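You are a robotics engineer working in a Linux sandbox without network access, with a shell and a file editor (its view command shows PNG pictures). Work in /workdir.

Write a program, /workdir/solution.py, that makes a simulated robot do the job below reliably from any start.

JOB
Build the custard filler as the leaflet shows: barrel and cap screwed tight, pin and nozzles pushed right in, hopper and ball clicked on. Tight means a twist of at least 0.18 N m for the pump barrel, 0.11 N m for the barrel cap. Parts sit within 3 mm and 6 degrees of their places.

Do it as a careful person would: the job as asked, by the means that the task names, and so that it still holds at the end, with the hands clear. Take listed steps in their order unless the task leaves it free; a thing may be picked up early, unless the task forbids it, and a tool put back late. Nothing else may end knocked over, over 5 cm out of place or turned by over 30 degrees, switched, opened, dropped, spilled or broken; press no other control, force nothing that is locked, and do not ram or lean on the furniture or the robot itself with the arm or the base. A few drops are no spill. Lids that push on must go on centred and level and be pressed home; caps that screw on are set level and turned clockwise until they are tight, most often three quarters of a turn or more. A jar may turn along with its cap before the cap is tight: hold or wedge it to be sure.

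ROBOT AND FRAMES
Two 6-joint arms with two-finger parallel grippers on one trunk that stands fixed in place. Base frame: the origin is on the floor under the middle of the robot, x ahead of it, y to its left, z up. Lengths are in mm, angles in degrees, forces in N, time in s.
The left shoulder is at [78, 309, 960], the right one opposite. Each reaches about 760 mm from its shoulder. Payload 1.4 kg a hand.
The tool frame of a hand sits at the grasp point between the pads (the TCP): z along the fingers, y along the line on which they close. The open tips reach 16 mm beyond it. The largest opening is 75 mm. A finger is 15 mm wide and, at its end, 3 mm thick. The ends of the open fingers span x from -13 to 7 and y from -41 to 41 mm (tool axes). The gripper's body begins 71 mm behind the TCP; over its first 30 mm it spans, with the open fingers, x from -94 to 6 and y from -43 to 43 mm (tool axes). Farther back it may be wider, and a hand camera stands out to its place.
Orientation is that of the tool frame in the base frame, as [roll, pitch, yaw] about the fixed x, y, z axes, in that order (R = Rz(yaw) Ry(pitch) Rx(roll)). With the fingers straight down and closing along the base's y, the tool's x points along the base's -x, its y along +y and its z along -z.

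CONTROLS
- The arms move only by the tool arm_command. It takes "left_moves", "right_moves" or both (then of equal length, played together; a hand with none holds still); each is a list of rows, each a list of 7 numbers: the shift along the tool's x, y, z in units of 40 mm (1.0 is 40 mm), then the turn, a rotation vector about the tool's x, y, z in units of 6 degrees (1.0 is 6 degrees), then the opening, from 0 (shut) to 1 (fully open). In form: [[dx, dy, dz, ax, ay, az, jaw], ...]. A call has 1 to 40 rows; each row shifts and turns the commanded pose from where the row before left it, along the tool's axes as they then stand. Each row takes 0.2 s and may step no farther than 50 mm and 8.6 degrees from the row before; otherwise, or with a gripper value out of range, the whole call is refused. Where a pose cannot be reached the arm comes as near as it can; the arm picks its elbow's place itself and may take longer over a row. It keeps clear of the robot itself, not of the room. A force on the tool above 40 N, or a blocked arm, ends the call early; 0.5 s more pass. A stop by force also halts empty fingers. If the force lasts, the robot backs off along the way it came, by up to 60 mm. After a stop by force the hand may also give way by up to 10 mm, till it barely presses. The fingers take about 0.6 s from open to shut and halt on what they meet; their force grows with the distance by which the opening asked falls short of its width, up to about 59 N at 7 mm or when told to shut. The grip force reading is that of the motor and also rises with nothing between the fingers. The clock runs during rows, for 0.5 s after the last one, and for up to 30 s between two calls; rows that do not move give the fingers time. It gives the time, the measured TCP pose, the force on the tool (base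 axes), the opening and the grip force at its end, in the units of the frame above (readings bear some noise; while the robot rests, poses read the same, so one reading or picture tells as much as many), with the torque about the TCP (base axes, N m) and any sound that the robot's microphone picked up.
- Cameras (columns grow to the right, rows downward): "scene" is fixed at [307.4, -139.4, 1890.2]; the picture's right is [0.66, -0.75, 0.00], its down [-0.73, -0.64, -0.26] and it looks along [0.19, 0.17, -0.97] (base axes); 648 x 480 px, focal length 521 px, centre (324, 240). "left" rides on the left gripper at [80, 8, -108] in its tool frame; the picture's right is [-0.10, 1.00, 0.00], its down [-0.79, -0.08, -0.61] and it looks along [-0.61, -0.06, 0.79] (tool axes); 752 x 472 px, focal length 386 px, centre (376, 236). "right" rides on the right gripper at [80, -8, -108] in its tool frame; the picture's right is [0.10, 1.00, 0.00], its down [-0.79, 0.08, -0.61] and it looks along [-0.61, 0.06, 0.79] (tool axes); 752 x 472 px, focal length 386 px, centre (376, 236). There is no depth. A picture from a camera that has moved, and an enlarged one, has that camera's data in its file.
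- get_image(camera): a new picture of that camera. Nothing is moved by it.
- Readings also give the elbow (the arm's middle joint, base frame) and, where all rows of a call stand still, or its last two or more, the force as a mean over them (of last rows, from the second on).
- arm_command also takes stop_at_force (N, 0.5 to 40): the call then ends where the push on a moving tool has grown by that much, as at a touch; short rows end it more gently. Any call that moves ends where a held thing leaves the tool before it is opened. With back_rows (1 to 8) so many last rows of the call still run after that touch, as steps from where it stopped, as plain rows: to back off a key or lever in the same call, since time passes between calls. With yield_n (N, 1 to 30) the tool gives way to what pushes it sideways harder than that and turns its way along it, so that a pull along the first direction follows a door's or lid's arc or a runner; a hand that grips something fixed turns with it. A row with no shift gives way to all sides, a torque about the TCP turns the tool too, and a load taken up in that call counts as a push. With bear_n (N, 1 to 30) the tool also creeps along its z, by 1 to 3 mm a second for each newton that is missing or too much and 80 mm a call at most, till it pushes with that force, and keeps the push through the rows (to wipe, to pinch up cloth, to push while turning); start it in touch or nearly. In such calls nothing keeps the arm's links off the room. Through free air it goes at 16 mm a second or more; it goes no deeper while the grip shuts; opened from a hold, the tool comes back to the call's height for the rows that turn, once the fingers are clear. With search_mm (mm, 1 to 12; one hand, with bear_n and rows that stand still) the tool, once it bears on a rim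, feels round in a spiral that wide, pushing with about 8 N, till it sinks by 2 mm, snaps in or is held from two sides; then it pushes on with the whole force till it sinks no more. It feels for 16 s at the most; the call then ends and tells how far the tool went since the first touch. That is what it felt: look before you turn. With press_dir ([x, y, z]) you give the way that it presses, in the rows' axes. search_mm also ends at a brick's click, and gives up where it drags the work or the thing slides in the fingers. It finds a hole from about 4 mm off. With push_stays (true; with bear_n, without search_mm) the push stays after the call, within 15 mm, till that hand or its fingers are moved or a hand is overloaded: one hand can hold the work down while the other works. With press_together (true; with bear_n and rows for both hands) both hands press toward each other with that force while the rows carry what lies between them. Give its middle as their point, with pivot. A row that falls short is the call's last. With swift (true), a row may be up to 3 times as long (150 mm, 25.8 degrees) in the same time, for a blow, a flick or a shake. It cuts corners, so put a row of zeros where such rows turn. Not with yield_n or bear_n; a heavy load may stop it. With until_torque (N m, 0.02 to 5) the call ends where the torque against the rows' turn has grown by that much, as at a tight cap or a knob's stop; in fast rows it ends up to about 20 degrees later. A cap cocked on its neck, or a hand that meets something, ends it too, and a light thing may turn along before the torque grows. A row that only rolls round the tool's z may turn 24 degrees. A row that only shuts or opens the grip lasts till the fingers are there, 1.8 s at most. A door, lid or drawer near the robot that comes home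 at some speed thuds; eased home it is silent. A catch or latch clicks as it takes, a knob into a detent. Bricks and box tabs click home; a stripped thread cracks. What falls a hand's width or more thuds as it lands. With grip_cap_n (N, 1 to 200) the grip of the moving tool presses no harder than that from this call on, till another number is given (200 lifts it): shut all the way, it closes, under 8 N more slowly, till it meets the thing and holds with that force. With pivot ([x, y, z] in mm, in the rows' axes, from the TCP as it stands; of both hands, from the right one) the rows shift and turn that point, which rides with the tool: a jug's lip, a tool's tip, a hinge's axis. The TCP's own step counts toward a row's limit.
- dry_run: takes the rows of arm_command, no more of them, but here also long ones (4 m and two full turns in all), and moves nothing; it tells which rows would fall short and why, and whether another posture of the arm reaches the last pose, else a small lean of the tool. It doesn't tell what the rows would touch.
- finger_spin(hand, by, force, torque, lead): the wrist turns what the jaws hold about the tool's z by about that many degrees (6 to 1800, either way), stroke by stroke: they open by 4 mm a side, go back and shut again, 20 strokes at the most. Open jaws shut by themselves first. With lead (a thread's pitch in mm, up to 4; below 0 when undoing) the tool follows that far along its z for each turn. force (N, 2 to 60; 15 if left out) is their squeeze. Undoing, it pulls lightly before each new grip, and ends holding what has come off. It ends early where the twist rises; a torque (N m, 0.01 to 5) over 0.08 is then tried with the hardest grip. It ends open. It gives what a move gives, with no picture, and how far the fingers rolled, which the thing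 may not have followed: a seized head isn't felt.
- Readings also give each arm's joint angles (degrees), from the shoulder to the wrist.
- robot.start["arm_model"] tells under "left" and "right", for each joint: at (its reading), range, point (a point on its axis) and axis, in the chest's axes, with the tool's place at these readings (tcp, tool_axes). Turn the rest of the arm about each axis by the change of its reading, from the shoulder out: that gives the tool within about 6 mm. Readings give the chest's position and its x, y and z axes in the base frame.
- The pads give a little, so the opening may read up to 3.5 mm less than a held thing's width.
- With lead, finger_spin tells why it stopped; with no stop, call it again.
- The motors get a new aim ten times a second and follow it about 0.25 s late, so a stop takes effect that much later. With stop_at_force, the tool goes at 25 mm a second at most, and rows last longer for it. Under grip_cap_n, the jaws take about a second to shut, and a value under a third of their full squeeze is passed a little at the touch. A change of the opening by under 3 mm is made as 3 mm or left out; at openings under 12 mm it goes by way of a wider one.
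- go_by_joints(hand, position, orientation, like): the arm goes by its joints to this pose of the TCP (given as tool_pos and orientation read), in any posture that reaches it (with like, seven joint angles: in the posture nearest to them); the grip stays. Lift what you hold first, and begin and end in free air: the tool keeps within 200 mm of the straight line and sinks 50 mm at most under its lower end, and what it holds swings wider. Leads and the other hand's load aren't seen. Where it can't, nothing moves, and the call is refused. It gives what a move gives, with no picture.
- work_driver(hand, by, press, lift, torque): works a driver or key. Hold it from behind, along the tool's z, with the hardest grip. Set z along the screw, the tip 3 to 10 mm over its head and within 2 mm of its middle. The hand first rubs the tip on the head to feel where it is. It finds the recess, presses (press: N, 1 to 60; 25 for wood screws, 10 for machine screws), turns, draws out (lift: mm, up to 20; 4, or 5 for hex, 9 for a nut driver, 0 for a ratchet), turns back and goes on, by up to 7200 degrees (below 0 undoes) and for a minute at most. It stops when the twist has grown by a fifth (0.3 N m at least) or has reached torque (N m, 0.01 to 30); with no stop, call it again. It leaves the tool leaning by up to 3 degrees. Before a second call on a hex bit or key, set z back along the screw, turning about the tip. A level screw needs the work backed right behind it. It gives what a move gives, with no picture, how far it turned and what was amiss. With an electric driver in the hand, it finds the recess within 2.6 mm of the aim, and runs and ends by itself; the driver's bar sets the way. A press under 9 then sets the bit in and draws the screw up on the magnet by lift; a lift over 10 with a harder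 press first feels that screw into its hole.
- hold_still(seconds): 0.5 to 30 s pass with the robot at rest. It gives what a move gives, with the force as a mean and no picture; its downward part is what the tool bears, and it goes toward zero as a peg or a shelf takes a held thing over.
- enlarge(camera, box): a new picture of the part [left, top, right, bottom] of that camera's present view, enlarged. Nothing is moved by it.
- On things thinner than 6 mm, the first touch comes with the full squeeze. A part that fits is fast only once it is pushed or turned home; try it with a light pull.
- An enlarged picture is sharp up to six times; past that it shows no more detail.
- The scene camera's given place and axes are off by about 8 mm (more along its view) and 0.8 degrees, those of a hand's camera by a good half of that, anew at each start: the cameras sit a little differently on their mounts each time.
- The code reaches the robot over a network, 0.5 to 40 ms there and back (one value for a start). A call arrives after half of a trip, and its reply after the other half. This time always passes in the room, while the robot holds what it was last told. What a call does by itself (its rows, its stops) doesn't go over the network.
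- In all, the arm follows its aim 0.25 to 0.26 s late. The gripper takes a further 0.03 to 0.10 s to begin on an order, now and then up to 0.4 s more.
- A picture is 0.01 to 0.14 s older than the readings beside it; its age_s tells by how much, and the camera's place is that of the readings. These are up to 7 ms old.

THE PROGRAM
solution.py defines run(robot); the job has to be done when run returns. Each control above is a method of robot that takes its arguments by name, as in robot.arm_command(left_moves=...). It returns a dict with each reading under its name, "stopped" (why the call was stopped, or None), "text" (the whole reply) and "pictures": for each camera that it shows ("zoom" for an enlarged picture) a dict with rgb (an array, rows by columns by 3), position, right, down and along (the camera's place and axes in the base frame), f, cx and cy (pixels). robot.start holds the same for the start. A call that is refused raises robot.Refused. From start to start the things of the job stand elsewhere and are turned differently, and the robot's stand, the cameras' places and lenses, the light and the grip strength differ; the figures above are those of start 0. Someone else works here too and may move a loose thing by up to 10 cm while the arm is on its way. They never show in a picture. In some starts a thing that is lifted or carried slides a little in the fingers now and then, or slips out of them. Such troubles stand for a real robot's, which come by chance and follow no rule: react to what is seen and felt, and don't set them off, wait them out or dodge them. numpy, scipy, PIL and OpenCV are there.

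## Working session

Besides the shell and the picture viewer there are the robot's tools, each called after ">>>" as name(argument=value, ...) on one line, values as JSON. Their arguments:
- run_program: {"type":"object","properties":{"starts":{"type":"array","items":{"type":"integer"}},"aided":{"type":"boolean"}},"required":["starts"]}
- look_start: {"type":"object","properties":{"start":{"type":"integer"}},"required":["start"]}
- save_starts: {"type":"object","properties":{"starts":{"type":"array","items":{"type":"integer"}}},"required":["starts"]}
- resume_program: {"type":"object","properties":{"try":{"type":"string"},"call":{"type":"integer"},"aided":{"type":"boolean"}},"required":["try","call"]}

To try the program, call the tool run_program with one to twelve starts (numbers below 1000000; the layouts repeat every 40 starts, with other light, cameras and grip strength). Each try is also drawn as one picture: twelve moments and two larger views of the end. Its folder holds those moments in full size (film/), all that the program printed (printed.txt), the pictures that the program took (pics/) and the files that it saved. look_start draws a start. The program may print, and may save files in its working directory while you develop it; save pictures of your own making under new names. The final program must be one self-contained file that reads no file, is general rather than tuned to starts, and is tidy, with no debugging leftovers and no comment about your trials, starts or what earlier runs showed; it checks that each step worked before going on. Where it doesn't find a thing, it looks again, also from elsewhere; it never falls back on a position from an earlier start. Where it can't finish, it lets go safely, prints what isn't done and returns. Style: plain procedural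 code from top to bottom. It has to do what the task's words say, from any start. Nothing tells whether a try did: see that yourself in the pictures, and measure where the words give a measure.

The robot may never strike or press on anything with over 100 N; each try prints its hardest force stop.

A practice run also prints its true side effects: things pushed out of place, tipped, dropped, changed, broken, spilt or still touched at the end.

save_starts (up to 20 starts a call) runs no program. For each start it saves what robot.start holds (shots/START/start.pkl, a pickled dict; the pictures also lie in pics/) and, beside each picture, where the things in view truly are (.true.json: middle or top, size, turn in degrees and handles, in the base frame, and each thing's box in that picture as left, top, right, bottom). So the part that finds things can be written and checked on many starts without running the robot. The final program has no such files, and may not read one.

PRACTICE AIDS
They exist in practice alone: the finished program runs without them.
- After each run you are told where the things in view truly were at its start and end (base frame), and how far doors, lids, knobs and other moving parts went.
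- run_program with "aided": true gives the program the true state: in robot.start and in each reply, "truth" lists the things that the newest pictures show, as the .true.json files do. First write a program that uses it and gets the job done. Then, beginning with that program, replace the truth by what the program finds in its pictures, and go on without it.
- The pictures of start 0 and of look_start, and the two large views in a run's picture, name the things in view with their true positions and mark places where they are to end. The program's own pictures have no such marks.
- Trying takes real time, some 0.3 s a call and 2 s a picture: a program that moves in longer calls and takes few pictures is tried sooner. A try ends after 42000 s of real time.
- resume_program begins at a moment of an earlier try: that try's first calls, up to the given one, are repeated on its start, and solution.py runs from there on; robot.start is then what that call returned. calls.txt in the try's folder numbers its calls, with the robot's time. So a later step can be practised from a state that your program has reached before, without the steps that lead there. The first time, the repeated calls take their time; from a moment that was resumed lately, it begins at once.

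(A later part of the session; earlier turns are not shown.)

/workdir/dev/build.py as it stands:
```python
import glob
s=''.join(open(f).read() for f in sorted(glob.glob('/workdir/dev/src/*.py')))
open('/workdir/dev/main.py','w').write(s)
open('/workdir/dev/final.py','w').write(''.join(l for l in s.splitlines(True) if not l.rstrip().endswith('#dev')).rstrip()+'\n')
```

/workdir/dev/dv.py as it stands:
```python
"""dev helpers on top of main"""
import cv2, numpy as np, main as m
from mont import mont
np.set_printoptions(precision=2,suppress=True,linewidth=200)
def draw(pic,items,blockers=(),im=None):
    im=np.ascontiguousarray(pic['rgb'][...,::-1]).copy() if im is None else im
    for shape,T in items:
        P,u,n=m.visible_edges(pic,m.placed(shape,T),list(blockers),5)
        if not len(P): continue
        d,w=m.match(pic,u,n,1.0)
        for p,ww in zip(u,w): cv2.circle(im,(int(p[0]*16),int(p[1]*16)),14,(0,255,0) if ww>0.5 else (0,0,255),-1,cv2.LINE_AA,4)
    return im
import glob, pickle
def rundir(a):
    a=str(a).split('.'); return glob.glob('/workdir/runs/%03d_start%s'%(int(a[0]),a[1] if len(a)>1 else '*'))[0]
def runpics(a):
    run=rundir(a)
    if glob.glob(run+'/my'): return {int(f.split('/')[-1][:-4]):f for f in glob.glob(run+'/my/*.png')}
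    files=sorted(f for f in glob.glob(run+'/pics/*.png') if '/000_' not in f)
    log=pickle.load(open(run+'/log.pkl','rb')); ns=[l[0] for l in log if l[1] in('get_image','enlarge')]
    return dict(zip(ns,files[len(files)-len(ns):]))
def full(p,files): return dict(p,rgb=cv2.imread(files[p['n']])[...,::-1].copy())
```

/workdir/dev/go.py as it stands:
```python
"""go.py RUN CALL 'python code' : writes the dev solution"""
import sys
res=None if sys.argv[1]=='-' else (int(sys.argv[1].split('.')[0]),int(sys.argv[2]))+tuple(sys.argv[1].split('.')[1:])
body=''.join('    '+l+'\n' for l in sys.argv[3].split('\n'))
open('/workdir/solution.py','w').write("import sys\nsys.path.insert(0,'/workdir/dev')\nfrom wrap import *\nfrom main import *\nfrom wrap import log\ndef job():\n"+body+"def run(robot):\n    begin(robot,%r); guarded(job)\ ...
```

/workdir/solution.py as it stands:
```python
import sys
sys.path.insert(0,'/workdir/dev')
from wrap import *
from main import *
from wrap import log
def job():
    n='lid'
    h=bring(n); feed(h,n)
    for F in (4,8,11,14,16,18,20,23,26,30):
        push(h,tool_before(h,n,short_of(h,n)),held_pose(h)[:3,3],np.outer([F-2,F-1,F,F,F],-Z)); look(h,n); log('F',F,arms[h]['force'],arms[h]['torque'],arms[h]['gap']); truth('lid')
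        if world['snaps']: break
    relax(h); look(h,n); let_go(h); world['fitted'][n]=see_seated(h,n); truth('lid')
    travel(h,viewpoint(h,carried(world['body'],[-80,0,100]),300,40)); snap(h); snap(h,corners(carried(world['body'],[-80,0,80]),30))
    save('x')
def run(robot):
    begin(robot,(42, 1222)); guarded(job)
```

View /workdir/start0/pics/000_scene.png

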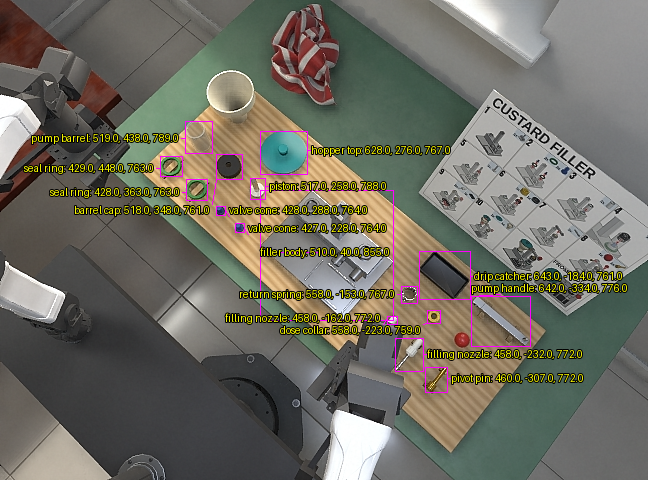

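```bash
cd /workdir/dev; python3 build.py; python3 go.py - 0 "m.world['done']=[]; get_ready(); save('ready'); build(); stand_back()"; cat ../solution.py; cat lg.sh; ls; df -h /workdir | tail -1; du -sh ../runs
```

```text
import sys
sys.path.insert(0,'/workdir/dev')
from wrap import *
from main import *
from wrap import log
def job():
    m.world['done']=[]; get_ready(); save('ready'); build(); stand_back()
def run(robot):
    begin(robot,None); guarded(job)
#!/bin/bash
# lg.sh RUN [grep -v pattern]
cat /workdir/runs/$(printf %03d ${1%.*})_start$( [[ $1 == *.* ]] && echo ${1#*.} || echo '*')/dev.txt | grep -v "${2:-    glide}" | sed 's/ r[0-9]*\]/]/; s/  */ /g; s/\[ /[/g; s/ \]/]/g'
__pycache__
all3.pkl
ba.py
ba2.py
ba3.py
base.py
body0.pkl
body0.py
body1.pkl
build.py
cal24.pkl
cams2.pkl
col.py
data.py
dv.py
ed.py
ex1.py
final.py
fine.py
fing.py
geo.py
go.py
kerr.py
kin0.py
layout.pkl
leaf.py
lg.sh
m1.py
main.py
mont.py
montf.py
ref.py
show.py
src
src_v6
stiff.py
t1.py
t2.py
t3.py
t4.py
t5.py
t6.py
tp.py
tq.py
tr.py
ts.py
wrap.py
/dev/vda        252G  2.8G   79G   4% /
1.2G	../runs
```

>>> run_program(starts=[0,1], aided=true)

```text
start 0: the program ran to its end; ended at 500 s after 396 calls; force stops 0; side effects: cf seal1 is still touched; picture: runs/046_start0/film.png
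truly, at the start (base frame, mm): filler body middle [510.0, 40.0, 855.0], turned -91.0 degrees; valve cone middle [428.0, 288.0, 764.0], turned -91.0 degrees; seal ring middle [429.0, 448.0, 763.0], turned -91.0 degrees; valve cone middle [427.0, 228.0, 764.0], turned -91.0 degrees; seal ring middle [428.0, 363.0, 763.0], turned -91.0 degrees; return spring middle [558.0, -153.0, 767.0], turned -91.0 degrees; piston middle [517.0, 258.0, 788.0], turned -91.0 degrees; dose collar middle [558.0, -223.0, 759.0], turned -91.0 degrees; pump handle middle [642.0, -334.0, 776.0], turned -91.0 degrees; pivot pin middle [460.0, -307.0, 772.0], turned -91.0 degrees; drip catcher middle [643.0, -184.0, 761.0], turned -91.0 degrees; filling nozzle middle [458.0, -162.0, 772.0], turned -91.0 degrees; filling nozzle middle [458.0, -232.0, 772.0], turned -91.0 degrees; hopper top middle [628.0, 276.0, 767.0], turned -91.0 degrees; pump barrel middle [519.0, 438.0, 789.0], turned -91.0 degrees; barrel cap middle [518.0, 348.0, 761.0], turned -91.0 degrees
truly, at the end (base frame, mm): filler body middle [510.0, 40.0, 855.0], turned -91.0 degrees; valve cone middle [428.0, 288.0, 764.0], turned -91.0 degrees; seal ring middle [429.0, 448.0, 763.0], turned -91.0 degrees; valve cone middle [427.0, 228.0, 764.0], turned -91.0 degrees; seal ring middle [553.0, 124.0, 877.0], turned -111.0 degrees; return spring middle [558.0, -153.0, 767.0], turned -91.0 degrees; piston middle [518.0, 258.0, 788.0], turned -91.0 degrees; dose collar middle [558.0, -223.0, 759.0], turned -91.0 degrees; pump handle middle [642.0, -334.0, 776.0], turned -91.0 degrees; pivot pin middle [460.0, -306.0, 772.0], turned -91.0 degrees; drip catcher middle [643.0, -184.0, 761.0], turned -91.0 degrees; filling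 nozzle middle [458.0, -162.0, 772.0], turned -91.0 degrees; filling nozzle middle [458.0, -232.0, 772.0], turned -91.0 degrees; hopper top middle [628.0, 276.0, 767.0], turned -91.0 degrees; pump barrel middle [519.0, 438.0, 789.0], turned -91.0 degrees; ball grip middle [557.0, -298.0, 767.0], turned -91.0 degrees
                    ~~~~~~~^~~~~~~~~~~~~~~~~~~~~~
ValueError: matmul: Input operand 1 has a mismatch in its core dimension 0, with gufunc signature (n?,k),(k,m?)->(n?,m?) (size 4 is different from 0)

start 1: the program ran to its end; ended at 967 s after 678 calls; force stops 0; side effects: none; picture: runs/046_start1/film.png
truly, at the start (base frame, mm): filler body middle [514.0, 32.0, 855.0], turned -91.0 degrees; valve cone middle [433.0, 281.0, 764.0], turned -91.0 degrees; seal ring middle [435.0, 441.0, 763.0], turned -91.0 degrees; valve cone middle [432.0, 221.0, 764.0], turned -91.0 degrees; seal ring middle [434.0, 356.0, 763.0], turned -91.0 degrees; return spring middle [561.0, -161.0, 767.0], turned -91.0 degrees; piston middle [522.0, 249.0, 788.0], turned -91.0 degrees; dose collar middle [560.0, -231.0, 759.0], turned -91.0 degrees; pump handle middle [643.0, -343.0, 776.0], turned -91.0 degrees; pivot pin middle [461.0, -315.0, 772.0], turned -91.0 degrees; drip catcher middle [645.0, -193.0, 761.0], turned -91.0 degrees; filling nozzle middle [461.0, -170.0, 772.0], turned -91.0 degrees; filling nozzle middle [460.0, -240.0, 772.0], turned -91.0 degrees; hopper top middle [632.0, 267.0, 767.0], turned -91.0 degrees; pump barrel middle [525.0, 429.0, 789.0], turned -91.0 degrees; barrel cap middle [524.0, 339.0, 761.0], turned -91.0 degrees
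truly, at the end (base frame, mm): filler body middle [514.0, 32.0, 855.0], turned -91.0 degrees; valve cone middle [433.0, 280.0, 764.0], turned -91.0 degrees; seal ring middle [436.0, 440.0, 763.0], turned -91.0 degrees; seal ring middle [561.0, 113.0, 818.0], turned -113.0 degrees; return spring middle [561.0, -162.0, 767.0], turned -91.0 degrees; piston middle [523.0, 249.0, 788.0], turned -91.0 degrees; dose collar middle [560.0, -232.0, 759.0], turned -91.0 degrees; pump handle middle [644.0, -344.0, 776.0], turned -91.0 degrees; pivot pin middle [462.0, -315.0, 772.0], turned -91.0 degrees; drip catcher middle [646.0, -193.0, 761.0], turned -91.0 degrees; filling nozzle middle [461.0, -170.0, 772.0], turned -91.0 degrees; filling nozzle middle [460.0, -240.0, 772.0], turned -91.0 degrees; hopper top middle [633.0, 267.0, 767.0], turned -91.0 degrees; pump barrel middle [526.0, 429.0, 789.0], turned -91.0 degrees; barrel cap middle [524.0, 339.0, 761.0], turned -91.0 degrees; ball grip middle [559.0, -307.0, 767.0], turned -91.0 degrees
d(); stand_back()
                                                    ~~~~~^^
  File "/workdir/dev/main.py", line 1735, in build
    raise Trouble(trouble)
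main.Trouble: the ring 1 cannot be taken up
```

```bash
cd /workdir/dev; ./lg.sh 46.0 "    glide\|trim" | tail -50 | cut -c1-220
```

```text
[356 450s] fit body [355] q 0.64 d [0.3 0.7 0.8 0.3 -0. -0.1]
[356 450s] fit body [355, 356] q 0.66 d [-0.2 -0.4 0.2 -0.1 0.3 0.3]
[356 450s] fit ring [356] q 0.75 d [0.1 1. -0.1 0. -0. -0.]
[356 450s] look ring 1 [-0.5 -1. 28.4 -0.3 -0.2 -0.2] None
[358 453s] dip 0 [0. 0.5 19.7 -0.8 -0. -0.2]
[359 458s] rock [-0.9 0.6 19.3 -0.1 -0. -0.]
[362 459s] fit body [361] q 0.65 d [-0.8 0.4 -1.7 0.1 -0.3 -0.3]
[362 459s] fit body [361, 362] q 0.61 d [0.1 0.3 -0.4 -0.2 -0. -0.1]
[362 459s] fit ring [362] q 0.76 d [0.1 0.9 -0.1 0. -0.1 -0.]
[362 459s] look ring 1 [-0.2 -0.2 21.4 0. 0.2 0.4] None
[368 464s] fit body [367] q 0.63 d [0.9 -0.3 1.4 0.3 -0.1 0.]
[368 464s] fit body [367, 368] q 0.65 d [0.1 0.5 -0.6 -0. -0.1 -0.2]
[368 464s] fit ring [368] q 0.75 d [0.2 0.9 -0.3 0.1 -0. 0.]
[368 464s] look ring 1 [0.7 2.1 29. -0.5 0.3 0.2] None
[372 470s] dip 3.5 [1. 3. 21.4 -1.3 0.5 0.2]
[373 474s] rock [0.7 2.8 21.2 0.6 0. -0.]
[376 475s] fit body [375] q 0.66 d [-0.4 -0.7 -0.3 0. 0.1 0.2]
[376 475s] fit body [375, 376] q 0.63 d [0.2 0.5 -0.4 -0.3 -0.1 -0.2]
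[376 475s] fit ring [376] q 0.76 d [0.4 0.8 -0.6 0.1 0. 0.1]
[376 475s] look ring 1 [0.8 2.4 22.4 0.8 -0. 0.] None
[382 480s] fit body [381] q 0.66 d [0.4 -0.4 1.2 0.3 0.1 0.2]
[382 480s] fit body [381, 382] q 0.62 d [0.2 0.3 -0.4 -0.1 0. -0.]
[382 480s] fit ring [382] q 0.72 d [0.7 0.6 -1.1 0.1 0. 0.2]
[382 480s] look ring 1 [-2.7 -3.3 30.9 -0. -0.1 -0.4] None
[388 489s] dip -3.5 [-1.5 -4.9 21.2 -1.2 -0.2 -0.6]
[389 493s] rock [-2.4 -3.6 19.9 -1.1 0.1 -0.3]
[392 494s] fit body [391] q 0.67 d [-0.3 -0.4 -0.4 0.1 0. 0.]
[392 494s] fit body [391, 392] q 0.64 d [-0.2 -0.3 0.2 -0.4 0.1 0.1]
[392 494s] fit ring [392] q 0.71 d [2. 0.5 -2.9 0.7 0.3 0.4]
[392 494s] look ring 1 [-2.6 -6. 22.2 -1.1 -0.5 -1.1] None
[393 496s] TROUBLE the ring 1 does not go into its seat
[393 496s] STATE trouble
[396 500s] Traceback (most recent call last):
 File "/workdir/dev/wrap.py", line 68, in guarded
 try: f()
 ~^^
 File "solution.py", line 7, in job
 m.world['done']=[]; get_ready(); save('ready'); build(); stand_back()
 ~~~~~^^
 File "/workdir/dev/main.py", line 1722, in build
 recover(name, tries[name])
 ~~~~~~~^^^^^^^^^^^^^^^^^^^
 File "/workdir/dev/main.py", line 1702, in recover
 put_aside(hand)
 ~~~~~~~~~^^^^^^
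 File "/workdir/dev/main.py", line 1282, in put_aside
 tools = shift(np.outer([0, 30], Z)) @ (places @ inverse(arm['grip']))[:, None]
 ~~~~~~~^~~~~~~~~~~~~~~~~~~~~~
ValueError: matmul: Input operand 1 has a mismatch in its core dimension 0, with gufunc signature (n?,k),(k,m?)->(n?,m?) (size 4 is different from 0)
```

```bash
cd /workdir/dev; ./lg.sh 46.1 "    glide\|trim\|  fit\|search" | tail -70 | cut -c1-220
```

```text
[479 670s] gap 15.1 for 6 [-4.8 -7.9 -10.5 1.9 0.1 -1.1]
[481 672s] grasp ring 1 left tilt 54 0.58 0.97
[492 688s] pick miss [-7.7 -3.1 -5. 0.4 -0.4 0.2]
[493 690s] gap 11.6 for 6 [-7.2 -8. -4.6 2.1 -0.6 -0.2]
[495 692s] grasp ring 1 left tilt 18 0.29 0.68
[506 706s] pick miss [-6. -0.9 -13.6 0.4 -0.8 -0.2]
[507 708s] gap 0.0 for 6 [-9.3 -3.3 -16.1 0.9 -1.6 -0.1]
[509 710s] grasp ring 1 left tilt 54 0.39 0.97
[520 725s] pick miss [-8.9 -0.9 -6. 0. -0.4 0.]
[521 728s] gap 8.1 for 6 [-8.6 -9.1 -4.6 1.5 -1.5 -2.]
[522 729s] STOPPED stopped in row 5 (left hand): the held thing left the tool; the commanded pose is now the measured one
[527 734s] grasp ring 1 left tilt 18 0.29 0.68
[539 752s] pick miss [-5.9 -1.9 -13.5 0.4 -0.6 -0.]
[540 757s] gap 9.0 for 6 [-7. -6.3 -12.8 1.6 -1.3 0.1]
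[542 760s] grasp ring 1 left tilt 54 0.52 0.97
[553 775s] pick miss [-7.1 -1.2 -4.5 0.6 -0.5 0.1]
[554 780s] gap 9.9 for 6 [-6.6 -6.9 -4.4 2.4 -0.9 -0.5]
[556 783s] TROUBLE the ring 1 cannot be taken up
[556 783s] STATE trouble
[559 787s] grasp ring 1 left tilt 18 0.28 0.68
[570 802s] pick miss [-5.6 -1.5 -13.5 0.6 -0.4 -0.2]
[571 808s] gap 9.0 for 6 [-7.4 -6.1 -12.7 1.7 -1. -0.4]
[573 810s] grasp ring 1 left tilt 54 0.54 0.97
[584 825s] pick miss [-7.8 0.1 -5.9 -0.1 -0.1 -0.3]
[585 828s] gap 8.1 for 6 [-7.6 -7.2 -5.1 1.9 -0.8 -1.]
[591 834s] grasp ring 1 left tilt 18 0.28 0.68
[602 849s] pick miss [-5.6 -1.1 -14. 0.5 -0.3 -0.2]
[603 855s] gap 8.7 for 6 [-7.1 -6.1 -13.1 1.6 -1.1 -0.4]
[609 862s] grasp ring 1 left tilt 54 0.57 0.97
[620 877s] pick miss [-7.3 -1. -4.9 0.5 -0.8 0.2]
[621 883s] gap 8.7 for 6 [-7.2 -7.3 -4.5 2.5 -1.1 -0.7]
[627 890s] grasp ring 1 left tilt 18 0.3 0.68
[638 906s] pick miss [-6.4 -1.5 -13.9 0.6 -0.4 -0.3]
[639 912s] gap 9.6 for 6 [-8.1 -6.1 -13.1 2. -1. -0.2]
[641 914s] grasp ring 1 left tilt 54 0.53 0.97
[652 930s] pick miss [-10.6 -0.5 -6.6 -0.1 -0.3 -0.2]
[653 932s] gap 7.8 for 6 [-10.5 -8.2 -5.6 2.1 -1. -1.1]
[654 934s] STOPPED stopped in row 5 (left hand): the held thing left the tool; the commanded pose is now the measured one
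[659 939s] grasp ring 1 left tilt 18 0.27 0.68
[671 954s] pick miss [-5.3 -1.3 -13.5 0.5 -0.4 0.1]
[672 960s] gap 8.7 for 6 [-6.7 -5.8 -13.2 1.6 -0.9 0.3]
[678 967s] TROUBLE the ring 1 cannot be taken up
[678 967s] STATE trouble
[678 967s] Traceback (most recent call last):
 File "/workdir/dev/main.py", line 1725, in build
 put_in(name)
 ~~~~~~^^^^^^
 File "/workdir/dev/main.py", line 1592, in put_in
 hand, part = bring(name), kind(name)
 ~~~~~^^^^^^
 File "/workdir/dev/main.py", line 1567, in bring
 hand, end, seated = pick(name, goal)
 ~~~~^^^^^^^^^^^^
 File "/workdir/dev/main.py", line 1236, in pick
 raise Trouble('the %s cannot be taken up' % name)
main.Trouble: the ring 1 cannot be taken up

During handling of the above exception, another exception occurred:

Traceback (most recent call last):
 File "/workdir/dev/wrap.py", line 68, in guarded
 try: f()
 ~^^
 File "solution.py", line 7, in job
 m.world['done']=[]; get_ready(); save('ready'); build(); stand_back()
 ~~~~~^^
 File "/workdir/dev/main.py", line 1735, in build
 raise Trouble(trouble)
main.Trouble: the ring 1 cannot be taken up
```

```bash
cd /workdir/dev; ./lg.sh 46.0 "    glide\|  fit\|search" | sed -n 1,75p | cut -c1-200; grep -n "def enter" -A42 src_v6/g_handling.py | tail -22
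```

```text
[4 2s] find_body () 0.68 [556.9 34.8 754.1 -0. -0. -90.4]
[75 110s] STATE ready
[75 110s] grasp ring 1 left tilt 26 1.14 1.08
[87 146s] pick miss [0.1 0.8 -0.1 -0.1 -0.1 0.2]
[88 148s] gap 6.8 for 6 [1.3 1.1 1.1 -0.1 -0. 0.4]
[95 156s] look ring 1 [2.3 -45.4 64.9 0.2 0.2 0.2] None
[101 161s] look ring 1 [-2.5 3.5 35.6 0.7 -0.2 0.4] None
[106 165s] look ring 1 [-0.1 0.9 31.6 0. -0.3 0.1] None
[106 165s] trim [-1.93 -0.43] 11.1
[107 166s] trim [2.03 -0.55] 12.2
[108 168s] trim [-0.31 0.96] 12.0
[109 169s] trim [-1.63 0.87] 12.3
[110 170s] trim [0.27 0.62] 13.1
[111 172s] dip 0 [0.4 -0. 21.7 -0.9 -0.3 -0.1]
[112 176s] rock [-0.4 0.3 21.4 0.1 -0.3 0.]
[115 178s] look ring 1 [0.5 0.2 22.1 0.2 -0.4 -0.] None
[121 182s] look ring 1 [-3. 0.5 31.8 0.3 -0.1 -0.1] None
[126 186s] look ring 1 [-0.2 -0.3 30. -0.3 0.1 0.3] None
[126 186s] trim [-2.76 -0.18] 9.5
[127 188s] trim [0.19 -0.18] 10.7
[128 189s] dip 0 [-0.2 0. 21.2 -0.5 0.2 0.3]
[129 194s] rock [-0.3 0.3 21.1 0.2 0.1 -0.]
[132 195s] look ring 1 [-0.1 0.1 22. 0.3 0. -0.] None
[138 200s] look ring 1 [-0.8 1.1 27.9 -0. 0.3 0.3] None
[138 200s] trim [-2.38 -1.04] 7.4
[139 202s] trim [-0.36 -0.09] 8.6
[140 203s] dip 1.2 [0.2 1.2 21.6 -0.3 0.1 0.1]
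[141 208s] rock [0. 1. 21.5 0.4 -0.1 -0.]
[144 209s] look ring 1 [0.9 1. 22. 0.5 -0.3 -0.1] None
[150 214s] look ring 1 [-0.9 -1.3 31.2 0.2 0.4 0.1] None
[150 214s] trim [-3.05 -0.67] 10.7
[151 215s] trim [1.11 0.38] 11.9
[152 217s] trim [-0.12 0.37] 11.6
[153 218s] dip -1.2 [0.4 -1.3 21.7 -0.3 0.2 -0.2]
[154 223s] rock [0.8 1. 21.4 0.4 0. -0.1]
[157 224s] look ring 1 [0.9 1.3 21.9 0.6 -0. -0.1] None
[163 229s] look ring 1 [-1.9 -1. 28. -0.3 0.3 -0.] None
[163 229s] trim [-3.58 -1.54] 7.5
[164 231s] trim [2.09 0.65] 9.6
[165 232s] trim [-1.62 0.63] 8.1
[166 233s] trim [-1.66 0.58] 8.0
[167 235s] trim [-1.08 -0.33] 8.2
[168 236s] trim [1.52 -0.34] 9.3
[169 237s] trim [-0.3 -0.36] 9.1
[170 239s] dip 0 [-0.4 -0.1 21.4 -0.7 0.1 -0.3]
[171 243s] rock [-0.6 -0.1 21.2 0. -0.1 -0.2]
[174 244s] look ring 1 [-0.1 -0. 22. 0.3 -0.1 -0.2] None
[180 249s] look ring 1 [-1.2 1.8 29.2 -0.2 -0.2 0.2] None
[180 249s] trim [-3.41 -1.6] 8.7
[181 251s] trim [1.14 0.37] 10.2
[182 252s] trim [-0.22 0.39] 9.5
[183 254s] dip 2.4 [0.9 2.3 21.5 -0.6 -0.6 -0.1]
[184 258s] rock [0.9 2.4 21.2 0.3 -0.4 -0.1]
[187 260s] look ring 1 [1.8 2.4 22. 0.5 -0.6 -0.1] None
[193 264s] look ring 1 [-1.1 1.7 31.2 0.6 -0.4 -0.5] None
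[198 268s] look ring 1 [-2.8 -3.7 28.1 -0.4 0.1 0.1] None
[198 268s] trim [-4.09 -1.69] 7.7
[199 270s] trim [-0.2 0.87] 9.3
[200 271s] trim [-0.34 0.32] 9.2
[201 273s] dip -2.4 [-0.5 -2.6 19.4 -0.8 -0.3 -0.3]
[202 277s] rock [-2. -1.1 17.9 -0.3 0.1 -0.]
[205 278s] look ring 1 [-1.3 -0.6 18.6 0. -0.2 0.] None
[211 284s] look ring 1 [-0.8 -0.5 32.6 0. 0.2 0.6] None
[211 284s] trim [-3.76 -0.72] 12.1
[212 285s] trim [2.16 0.11] 14.0
[213 286s] trim [0.12 0.11] 13.2
[214 288s] dip 0 [0.1 -0.2 21.3 -0.6 0.2 0.5]
[215 293s] rock [-0.2 -0. 21. 0.1 0.2 0.]
[218 294s] look ring 1 [0.8 0.1 21.7 0.3 0. 0.] None
[224 299s] look ring 1 [-1.5 2.7 26.8 -0.6 0.5 0.3] None
[224 299s] trim [-3.13 -1.98] 6.3
[225 300s] trim [-1.16 0.65] 6.7
[226 302s] trim [2.41 0.04] 8.2
[227 303s] trim [1.75 -0.26] 10.8
[228 304s] trim [-1.63 -0.64] 9.8
247-        else:
248-            glide(hand, offset @ tool_before(hand, name, part['entry'] - 8, lean), 14)
249-        log('dip', aside, misfit(hand, name).round(1), 'inside', inside)  #dev
250-        if part['lean']:
251-            glide(hand, tool_before(hand, name, part['entry'] - 6, shift(8 * low_side) @ lean), 14)
252-            log('wipe', misfit(hand, name).round(1))  #dev
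253-            glide(hand, tool_before(hand, name, part['entry'] - 10, shift(4 * low_side)), 20)
254-            log('straight', misfit(hand, name).round(1))  #dev
255-        if short_of(hand, name) > inside:
256-            rock(hand, name, 2.5)
257-        look(hand, name)
258-        if short_of(hand, name) < inside and off_line(hand, name) < {'piston': 13, 'handle': 6}.get(part['mate'], 3.5):
259-            if part['mate'] == 'piston':  # the rod leans with the part that is now round it
260-                world['fitted']['piston'] = shift(SEATS['piston'])
261-            return
262-        glide(hand, shift((short_of(hand, name) - part['entry'] - 16) * way_of(name)) @ tool_of(hand), 40)
263-    raise Trouble('the %s does not go into its seat' % name)
264-
265-
266-def feed(hand, name):
267-    """Moves the held part on along its way, a little at a time, until it is at its depth or sticks."""
268-    part = kind(name)
```

```bash
cd /workdir/dev; ./lg.sh 46.1 "    glide\|trim\|  fit\|search" | sed -n 1,60p | cut -c1-200; ./lg.sh 21 "    glide\|trim\|  fit\|search" | head -50 | cut -c1-200
```

```text
[4 2s] find_body () 0.69 [569.7 45.3 759. -0. -0. -90.6]
[75 110s] STATE ready
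[75 110s] grasp ring 1 left tilt 26 1.14 1.08
[87 144s] pick miss [1. -0.2 -0.5 0.2 0.1 0.]
[88 146s] gap 6.7 for 6 [1.1 0.4 0.4 0.1 -0.2 -0.]
[95 154s] look ring 1 [4.6 -42.1 67.3 0.5 -0.4 0.1] None
[101 159s] look ring 1 [-0.5 2.5 29.2 0.6 -0.3 -0.2] None
[105 165s] dip 0 [0. -0.6 19.8 -1. -0.1 -0.5]
[106 170s] rock [-0.7 -0.4 19.6 -0.4 -0.2 -0.1]
[109 171s] look ring 1 [0.4 -0.3 20.3 -0.2 -0.1 0.1] None
[115 176s] look ring 1 [-0.1 0.4 30.9 -0.1 -0.1 -0.3] None
[118 181s] dip 0 [-0.6 -0.9 19.4 -1.5 0.4 -0.3]
[119 185s] rock [-1.3 -0.6 17.8 -0.2 0.2 -0.2]
[122 186s] look ring 1 [-1.2 -0.4 18.3 0. 0. 0.1] None
[122 186s] STATE entered ring 1
[127 190s] look ring 1 None
[127 190s] SEATED ring 1 0.25 [-1. 3. 2.6 2.8 -3.6 -0.]
[132 195s] look ring 1 None
[132 195s] SEATED ring 1 0.72 [0.1 2.1 11.6 5.6 -23.4 -0.1]
[137 200s] look ring 1 None
[137 200s] SEATED ring 1 0.36 [-0.2 -1.4 11. 2. -12.1 0.]
[142 206s] look ring 1 None
[142 206s] SEATED ring 1 0.76 [-1.2 -0.5 13. 5. -23.4 -0.1]
[142 206s] TROUBLE the ring 1 does not sit right
[142 206s] STATE trouble
[145 211s] grasp ring 1 left tilt 26 1.07 1.08
[156 229s] pick miss [-1.9 -4.4 -6.8 0.6 -0.1 0.1]
[157 235s] gap 13.3 for 6 [-3. -6.6 -8.7 1.3 -0.4 0.1]
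[159 238s] grasp ring 1 left tilt 26 1.06 1.08
[170 250s] pick miss [-0.6 -25.1 -7.9 8.7 -0. -1.3]
[171 253s] gap 0.3 for 6 [0.6 -28.4 -8.4 9.5 0.3 -1.2]
[173 255s] grasp ring 1 left tilt 38 1.03 1.07
[184 269s] pick miss [-0.5 -1.1 -3.1 -0. 0.4 0.]
[185 275s] gap 11.0 for 6 [0.8 1.6 -3.7 -0.6 0.4 0.1]
[187 277s] grasp ring 1 left tilt 38 1.04 1.07
[198 288s] pick miss [-0.9 0.4 -2.7 -0.5 0.3 0.1]
[199 294s] gap 11.3 for 6 [1. 1.8 -3.3 -0.7 0.5 0.]
[201 296s] grasp ring 1 left tilt 30 0.99 1.08
[212 308s] pick miss [-1.5 -3.2 -6.2 0.5 -0. 0.1]
[213 314s] gap 10.1 for 6 [-2.2 -9. -6.1 2.2 0.1 0.1]
[215 316s] grasp ring 1 left tilt 30 0.99 1.08
[226 328s] pick miss [-3.4 -2.4 -7. 0.6 -0.3 -0.1]
[227 334s] gap 6.4 for 6 [-5.4 -7.6 -7.4 2. -0.7 -0.]
[228 335s] STOPPED stopped in row 3 (left hand): the held thing left the tool; the commanded pose is now the measured one
[233 340s] grasp ring 1 left tilt 26 0.95 1.08
[245 352s] pick miss [-2.5 -4. -7.2 0.2 -0.3 -0.1]
[246 358s] gap 9.9 for 6 [-3.3 -9.1 -7.5 1.9 -0.2 -0.4]
[248 360s] TROUBLE the ring 1 cannot be taken up
[248 360s] STATE trouble
[251 364s] grasp ring 1 left tilt 26 0.94 1.08
[262 376s] pick miss [-1.7 -1.6 -7.6 0.3 -0. -0.2]
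[263 378s] gap 0.0 for 6 [-4.3 -5.7 -10.1 1.4 -0.7 -0.3]
[265 380s] grasp ring 1 left tilt 26 0.96 1.08
[276 392s] pick miss [-2.3 -2.3 -7.7 0.3 -0.2 0.2]
[277 394s] gap 0.0 for 6 [-4.5 -5.6 -10.2 1.1 -0.6 0.5]
[279 396s] grasp ring 1 left tilt 26 0.95 1.08
[290 407s] pick miss [-1.6 -2.9 -7.9 0.3 -0.1 0.2]
[291 410s] gap 0.0 for 6 [-3.1 -6.8 -10.8 1.5 -0.5 0.3]
[293 412s] grasp ring 1 left tilt 26 0.95 1.08
[304 423s] pick miss [-1.4 -4.2 -6.9 0.6 -0.1 0.1]
[92 120s] grasp ring 2 left tilt 42 1.13 1.05
[101 132s] pick miss [2.6 2.9 0. -0.4 0.3 0.4]
[102 135s] gap 5.2 for 6 [1.4 2. -0.1 -0.5 -0.3 0.4]
[107 143s] look ring 2 [-10.9 -47.5 58.7 0.1 -0.3 -0.3] None
[112 148s] look ring 2 [-4.2 2.7 32.6 0.1 -0.2 0.4] None
[116 150s] look ring 2 [-0.5 2. 30. 0.1 -0. 0.1] None
[120 156s] dip 0 [-0.2 0.4 19.5 -0.4 0. -0.2] inside 19
[121 161s] rock [-0.1 1.9 18.6 0.3 -0.3 -0.1]
[123 161s] look ring 2 [0.4 0.4 18.8 0.8 -0.9 0.5] None
[124 162s] feed 16 [1. 0. 18.1 0. -0.1 -0.4] [-2.8 2.1 -0.2]
[124 162s] STATE fed ring 2
[128 165s] look ring 2 None
[128 165s] SEATED ring 2 0.76 [-0.1 -0.1 0.4 0.5 0. 0.]
[128 165s] TRUTH body [510.0, 40.0, 855.0] -91.0 [('seal ring', [70.0, 0.0, 66.0], 0), ('seal ring', [-80.0, -0.0, 66.0], 0)]
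[128 165s] STATE ring 2
[128 165s] grasp cone 1 left tilt 30 1.15 1.08
[137 178s] pick miss [0.3 0.3 0.4 0.2 0.4 0.3]
[138 181s] gap 10.9 for 12 [0.7 0.2 0.9 0.4 0.2 0.3]
[143 185s] look cone 1 [-1.3 -42.7 59. 0.7 -0.3 0.4] None
[148 190s] look cone 1 [0.3 0.9 25. 0.1 -0. 0.1] None
[153 197s] dip 0 [-0.5 -0.9 9.2 -1.1 0.5 0.1] inside 10
[155 197s] look cone 1 [-0.2 -1.5 9.6 -1.4 0.5 0.1] None
[156 198s] feed 1 [-0.1 -0.1 2.8 0. 0.1 -0.2] [0.6 -0.7 -0.1]
[156 198s] STATE fed cone 1
[160 201s] look cone 1 None
[160 201s] SEATED cone 1 0.65 [-0.2 0.2 1.7 -0.1 -0.1 -0.]
[160 201s] TRUTH body [510.0, 40.0, 855.0] -91.0 [('valve cone', [-80.0, -0.0, 82.0], 0), ('seal ring', [70.0, 0.0, 66.0], 0), ('seal ring', [-80.0, -0.0, 66.0], 0)]
[160 201s] STATE cone 1
[160 201s] grasp cone 2 left tilt 50 1.04 1.06
[169 213s] pick miss [-0.6 -1.2 -0.5 0.2 0.1 -0.1]
[170 216s] gap 11.2 for 12 [1.4 -1.9 0.8 0.1 0. -0.]
[175 222s] look cone 2 [5.1 -47.2 59.9 0.5 -0.6 -0.5] None
[180 227s] look cone 2 [-1.7 1.8 26.7 0.5 -0.6 0.5] None
[186 235s] dip 0 [-0.3 -0.1 11.8 -0.8 -0.2 0.] inside 10
[187 240s] rock [-0.5 0.2 1.6 -0.7 -0.2 -0.2]
[189 240s] look cone 2 [-0.2 -1.9 1.6 -5.8 -0.8 -0.1] None
[189 240s] STATE fed cone 2
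[193 242s] look cone 2 None
[193 242s] SEATED cone 2 0.69 [-0.5 0.9 1.3 0.3 0.1 -0.]
[193 242s] TRUTH body [510.0, 40.0, 855.0] -91.0 [('valve cone', [69.0, -1.0, 82.0], 0), ('valve cone', [-80.0, -0.0, 82.0], 0), ('seal ring', [70.0, 0.0, 66.0], 0), ('seal ring', [-80.0, -0.0, 66.0],
[193 242s] STATE cone 2
[193 242s] grasp barrel left tilt 54 1.15 0.37
[202 257s] pick miss [1.4 0.3 -0.2 0.1 0.4 -0.]
[203 260s] gap 42.4 for 44 [1.8 1.2 0. -0.1 0.3 0.2]
[208 267s] look barrel [3.6 -51.4 56.9 -0.9 -0.3 -0.9] None
[213 271s] look barrel [-7.1 1.1 19.8 0.1 0.6 -0.] None
[217 274s] look barrel [-1.7 -1. 21.7 -0.3 0.1 -0.] None
[222 281s] dip 0 [-0.4 -1.6 6.4 -1. 0.3 -0.4] inside 8.5
[224 281s] look barrel [0. -0.9 5.3 0.4 0.3 -0.6] None
[225 283s] feed -1 [0.5 -1. 4.8 0.2 0.1 -0.2] [-4.5 2.1 0.4]
```

```bash
cd /workdir; ls; for r in 11 12 13 14 15 16 17 18 19 20; do echo "== $r"; dev/lg.sh $r "    glide\|trim\|  fit\|search" | grep -i "gap\|SEATED" | head -4 | cut -c1-150; done
```

```text
dev
pics
runs
shots
solution.py
start0
view
== 11
[72 100s] gap 44.2 for 47.6 [1. -0. 1.4 -0.1 -0.4 -0.2]
== 12
== 13
== 14
== 15
[72 102s] gap 6.5 for 5.5 [0.5 -0.4 -0.1 0.2 -0.4 -0.2]
[92 120s] SEATED ring 1 0.66 [-0.2 -0.6 0.8 0.5 -0.2 0.]
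[102 135s] gap 6.8 for 5.5 [0.7 1.5 0.2 -0.4 -0.1 0.1]
== 16
[102 136s] gap 6.5 for 5.5 [0.2 0.7 -0. -0.1 -0. -0.]
[157 191s] SEATED ring 2 0.51 [-0.1 -0.2 11.5 12.2 -1.5 0.]
[167 207s] gap 10.9 for 11.2 [0.3 -0.3 0.7 0.2 -0.2 -0.3]
[187 222s] SEATED cone 1 0.22 [-0.8 -1.7 -3.2 -2.1 4.3 0.]
== 17
== 18
== 19
== 20
```

```bash
cd /workdir/dev; cat show.py; python3 show.py 46.0 2 0.8 90 115 132 205 2>&1 | tail -3
```

```text
"""show.py RUN COLS SCALE n1 n2 ... : pictures with the fits drawn"""
from dv import *
import sys,glob,pickle,os
run=rundir(sys.argv[1])
F=pickle.load(open(run+'/fits.pkl','rb')); ims=[]
files=sorted(f for f in glob.glob(run+'/pics/*.png') if '/000_' not in f)
log=pickle.load(open(run+'/log.pkl','rb')); ns=[l[0] for l in log if l[1] in('get_image','enlarge')]
files={n:run+'/my/%d.png'%n for n in ns}
for a in sys.argv[4:]:
    n=int(a.rstrip('r')); im=cv2.imread(files[n]); last={}
    for pics,name,shape,guess,frame,spread,bl,at,q in F:
        for p in pics:
            if p['n']==n and name!='other': last[name,tuple((at[:3,3]/25).round())]=(dict(p,rgb=im[...,::-1].copy()),shape,at,bl)
    if not a.endswith('r'):
        for p,shape,at,bl in last.values(): im=draw(p,[(shape,at)],bl,im)
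    if im.shape[1]==752: im=im[::-1,::-1].copy()
    cv2.putText(im,str(n),(4,20),0,0.7,(0,255,255),2); ims.append(im)
mont(ims,int(sys.argv[2]),'/workdir/view/m.png',float(sys.argv[3]))
    n=int(a.rstrip('r')); im=cv2.imread(files[n]); last={}
                                        ~~~~~^^^
KeyError: 90
```

```bash
cd /workdir/dev; ./lg.sh 11 "    glide\|trim\|search" | tail -32 | cut -c1-170; for r in 12 13 14; do echo == $r; ./lg.sh $r "    glide\|trim\|search\|  fit" | tail -12 | cut -c1-170; done;  python3 show.py 46.0 2 0.8 115r 205r 2>&1 | tail -3
```

```text
[61 86s] grasp ring 1 left tilt 22 1.14 1.02
[67 94s] fit ring [67] q 0.76 d [-6.3 -3.4 1.2 0.1 0.4 -0.]
[70 97s] fit ring [70] q 0.78 d [0.1 -0.2 0.1 0.1 0.2 0.]
[71 98s] pick miss [-0.5 -0.4 -0.3 0.2 -0.3 -0.3]
[72 100s] gap 44.2 for 47.6 [1. -0. 1.4 -0.1 -0.4 -0.2]
[74 101s] fit ring [74] q 0.28 d [-3.2 -0.2 2.1 0.1 -1. -0.]
[74 101s] fit ring [74] q 0.55 d [-1.4 -0.5 11.8 -0.4 -2.1 0.1]
[77 108s] settle miss [1. 2.3 2.7 0.6 0. -0.]
[78 108s] fit body [78] q 0.66 d [-4.3 -0. 0.8 -0.3 -0.3 -0.]
[79 108s] fit body [78, 79] q 0.69 d [-0.3 -0.3 0.4 -0.1 0.1 0.]
[79 108s] fit ring [79] q 0.11 d [1.7 0.5 0.8 0. 2.5 -0.1]
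[79 108s] fit ring [79] q 0.21 d [1.3 -0.7 -4.1 -0.4 26.7 0.5]
[79 108s] Traceback (most recent call last):
 File "/workdir/dev/wrap.py", line 64, in guarded
 try: f()
 ~^^
 File "solution.py", line 5, in job
 for n in list(m.SEATS)[:5]: m.put_in(n)
 ~~~~~~~~^^^
 File "/workdir/dev/main.py", line 1166, in put_in
 body = align(hand, name, body, seat, np.zeros(3))
 File "/workdir/dev/main.py", line 1123, in align
 raise Trouble('the %s has left the fingers' % name)
main.Trouble: the ring 1 has left the fingers

== 12
[142 176s] a [1 1 1 -1 1 1] short [-0.03 2. -4.27 -2.45 0.18 0.14] creep [0.01 0.29 -0.62 -0.33 0. 0.01] nudges [0.03 1.18 -2.36 -1.19 0.02 0.02] [0.06 -0.71 1.51 0.78 0.
[148 182s] a [1 1 1 -1 1 1] short [0.15 1.55 -3.95 -1.62 0.26 0.08] creep [0.02 0.1 -0.24 -0.14 0.01 0.01] nudges [0.03 0.2 -0. 0.13 -0.09 -0.02] [0.23 0.16 -0.03 0.21 0.
[154 187s] a [1 1 1 -1 1 1] short [0.1 1.7 -4.7 -1.8 0.2 0.09] creep [-0. 0.96 -2.05 -0.49 0.05 0.04] nudges [0.12 -1.33 2.9 1.72 -0.03 -0.05] [0.14 0.88 -1.77 -0.83 0.1 
[160 192s] a [1 1 1 -1 1 1] short [0.01 1.09 -2.35 -1.08 -0.02 -0.07] creep [-0.03 -0.68 1.87 0.89 -0.11 -0.04] nudges [0.13 0.2 2.01 1.33 0.18 0.09] [0.01 -0.88 3.63 1.8
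[166 198s] b [1 1 1 -1 1 1] short [0.11 1.06 -3.02 -1.83 0.46 -0.12] creep [0.02 0.92 -1.8 -1. -0.01 -0.01] nudges [0.07 1.28 -0.17 -0.48 0.11 0.11] [0.07 -3.35 8.33 4.24
[172 205s] b [1 1 1 -1 1 1] short [0.17 1.35 -4.92 -2.03 0.44 0.01] creep [0.01 -0.12 0.61 0.37 -0.01 -0.02] nudges [0.12 -0.12 0.5 0.22 0.05 0.08] [0.05 0.43 -0.95 -0.43
[178 211s] b [1 1 1 -1 1 1] short [0.12 1.76 -5.47 -2.56 0.05 0.19] creep [-0.01 0.86 -1.72 -0.96 -0.05 0.03] nudges [0.13 -0.85 3.64 1.98 0.1 0.05] [0.09 -1.3 3.39 1.85 
[184 217s] b [1 1 1 -1 1 1] short [0.25 -0.51 0.42 0.18 0.45 0.29] creep [0.02 -1.2 2.51 1.31 0.01 0.01] nudges [0.08 -1.09 2.37 1.29 -0.01 -0.02] [0.05 0.23 -0.5 -0.28 0
[190 225s] c [1 1 1 -1 1 1] short [0.03 1.02 -3.88 -1.58 0.04 0.08] creep [0.02 1.03 -1.13 -0.74 0.03 0.06] nudges [0.13 -0.33 2.21 1.07 0.07 0.12] [-0.05 -0.73 1.74 1.08
[196 232s] c [1 1 1 -1 1 1] short [0.23 2.67 -7.55 -3.72 0.44 0.13] creep [0.02 0.05 -0.12 -0.08 0.01 0.01] nudges [0.11 0.04 -0.63 -0.26 0.07 0.1] [0.12 -0.35 2.08 1.29 
[202 239s] c [1 1 1 -1 1 1] short [0.19 3.65 -8.87 -4.58 0.26 0.32] creep [0.02 -0.06 0.13 0.07 0.01 0.01] nudges [0.14 0.02 0.49 0.31 0.12 0.19] [-0.01 -0.26 1.45 0.86 -
[208 247s] c [1 1 1 -1 1 1] short [0.15 2.89 -6.77 -3.44 0.16 0.29] creep [0.01 0.11 -0.22 -0.11 0. 0.01] nudges [0.04 -0.73 2.36 1.13 0. 0.02] [0.11 0.61 -1.26 -0.64 0.1
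== 13
[106 134s] c [1 1 1 -1 1 1] short [0.04 0.08 -0.73 -0.41 -0.26 -0.22] creep [-0. 0.01 0. 0.01 -0. 0.] nudges [0.1 -0.02 0.56 0.54 0.02 0.1] [0.02 0.05 -0.03 -0.06 0. 0.01
[112 142s] c [1 1 1 -1 1 1] short [-0.01 -0.07 -0.52 -0.42 -0.13 -0.22] creep [0.01 0.03 -0.02 -0.04 -0. 0.01] nudges [0.18 -0.04 0.31 0.37 0.14 0.18] [0.2 0.32 0.24 0.17
[118 149s] c [1 1 1 -1 1 1] short [-0.09 -0.23 0.21 -0.04 -0.32 -0.34] creep [0.01 -0.01 0.06 0.04 -0. 0.01] nudges [0.06 0.02 0.76 0.46 0.03 0.07] [0.14 -0.03 0.05 0.23 
[125 158s] a [1 -1 1 -1 1 1] short [-0.07 0.8 0.62 0.31 -0.39 -0.24] creep [-0.01 0.02 0. -0.01 -0.06 -0.06] nudges [0.11 -0.02 -0. 0.01 0.05 0.08] [0.06 0.05 0.02 -0.02 
[131 164s] a [1 -1 1 -1 1 1] short [0.05 0.61 0.14 0.35 -0.31 -0.02] creep [0.01 -0. 0.01 0. -0.03 -0.03] nudges [0.09 0.01 -0.01 -0.09 0.03 0.09] [0.11 -0.03 -0.02 0.02 
[137 169s] a [1 -1 1 -1 1 1] short [-0.07 0.97 1.33 0.85 -0.25 -0.12] creep [0.01 0.01 0. -0. -0.03 -0.03] nudges [0.04 -0.01 0.01 0.02 0.09 0.52] [0.06 0.1 0.28 0.1 0.01
[143 175s] b [1 -1 1 -1 1 1] short [0.02 0.85 1.54 1.15 -0.14 0.] creep [0.01 0. 0. -0. -0.03 -0.03] nudges [0.07 0.01 0.23 0.27 0.06 0.46] [0.18 -0. 0. -0.01 0.08 0.16] 
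[149 181s] b [1 -1 1 -1 1 1] short [-0.05 0.99 1.13 0.98 -0.33 -0.15] creep [0.02 0.03 0.06 0.03 0.02 0.] nudges [0.08 -0.04 -0.05 -0.04 0.02 0.08] [0.06 0.54 0.99 0.98 0
[155 187s] b [1 -1 1 -1 1 1] short [-0.03 0.58 0.46 0.37 -0.12 0.01] creep [-0.01 -0.03 -0.03 -0.02 -0.05 -0.03] nudges [0.03 -0.01 0.01 0.03 0.07 0.49] [0.09 -0.01 -0.06
[161 194s] c [1 -1 1 -1 1 1] short [-0.1 0.99 2.36 1.86 -0.33 -0.27] creep [0.01 0. 0. -0. 0. 0.] nudges [0.02 0.65 2.28 1.74 0.04 0.04] [0. -0.08 -0.06 -0.05 -0.05 -0.02
[167 202s] c [1 -1 1 -1 1 1] short [-0.16 1. 1.69 1.26 -0.52 -0.19] creep [0.01 0. 0. -0. 0. 0.] nudges [-0.02 0.26 0.98 0.83 -0.09 -0.03] [0.14 -0.02 -0.01 -0.11 0.08 0.
[173 209s] c [1 -1 1 -1 1 1] short [-0.16 0.85 0.61 0.29 -0.5 -0.26] creep [0.01 0. 0. -0. 0. 0.] nudges [0.12 -0.01 -0.03 -0.04 0.11 0.04] [0.1 0.02 -0.01 -0.01 -0. 0.07
== 14
[82 115s] [0 0 0 1 1 0] 1.5 [0.5, 1] mean [-0.29 -0.73 1.4 0.14 -0.04 -0.57] std [0.21 0.13 0.26 0.23 0.09 0.33]
[88 124s] [0 0 0 1 1 0] 3 [0.33, 0.67, 1] mean [-0.21 -0.96 1.02 0.27 0.02 -0.36] std [0.27 0.24 0.2 0.21 0.12 0.22]
[94 131s] [1 1 1 1 1 1] 0.8 [1] mean [0.01 0.15 0.04 -0.09 -0.18 -0.29] std [0.07 0.09 0.24 0.25 0.13 0.13]
[100 139s] [1 1 1 1 1 1] 1.5 [1] mean [0.18 0.15 0.16 -0.12 -0.05 -0.03] std [0.1 0.2 0.18 0.13 0.11 0.09]
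[106 147s] [1 1 1 1 1 1] 1.5 [0.5, 1] mean [0.08 -0.07 -0.15 -0.32 0.07 -0.] std [0.06 0.2 0.32 0.28 0.07 0.09]
[112 157s] [1 1 1 1 1 1] 3 [0.33, 0.67, 1] mean [0.08 -0.16 -0.4 -0.2 0.2 0.04] std [0.09 0.17 0.28 0.18 0.12 0.08]
[113 158s] J2 only 1.3 [0.17 1.44 -0.02 0.02 0.46 0.04]
[114 159s] J2 only 1.3 [-0. 1.14 -0.01 -0.08 -0.05 -0.]
[115 160s] J2 only -4.5 [-0.07 -2.58 -0. 0.08 0.06 0.]
[116 161s] J2 only 1.3 [0.07 0.09 -0.01 -0.03 -0. -0.01]
[117 162s] J2 only 1.3 [0.03 0.46 -0.02 0.02 -0. -0.01]
[118 163s] J2 only -4.5 [0.03 -2.67 0.21 -0.12 0.03 0.39]
```

View /workdir/view/m.png

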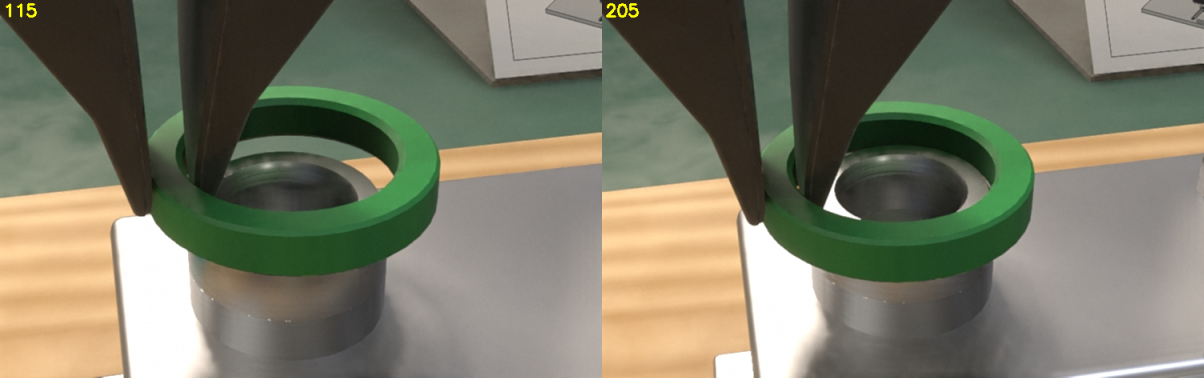

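```bash
cd /workdir/dev; ls ../runs/011_start0/ ../runs/011_start0/my 2>/dev/null | tr '\n' ' '; grep -n "grip_cap" ../runs/011_start0/calls.txt | head -3 | cut -c1-300; python3 show.py 11 3 0.6 70r 74r 79r
```

```text
../runs/011_start0/: calls.txt dev.txt film film.png fits.pkl log.pkl pics printed.txt solution.py [ WARN:0@0.446] global loadsave.cpp:275 findDecoder imread_('/workdir/runs/011_start0/my/70.png'): can't open/read file: check file path/integrity
Traceback (most recent call last):
  File "/workdir/dev/show.py", line 13, in <module>
    if p['n']==n and name!='other': last[name,tuple((at[:3,3]/25).round())]=(dict(p,rgb=im[...,::-1].copy()),shape,at,bl)
                                                                                        ~~^^^^^^^^^^
TypeError: 'NoneType' object is not subscriptable
```

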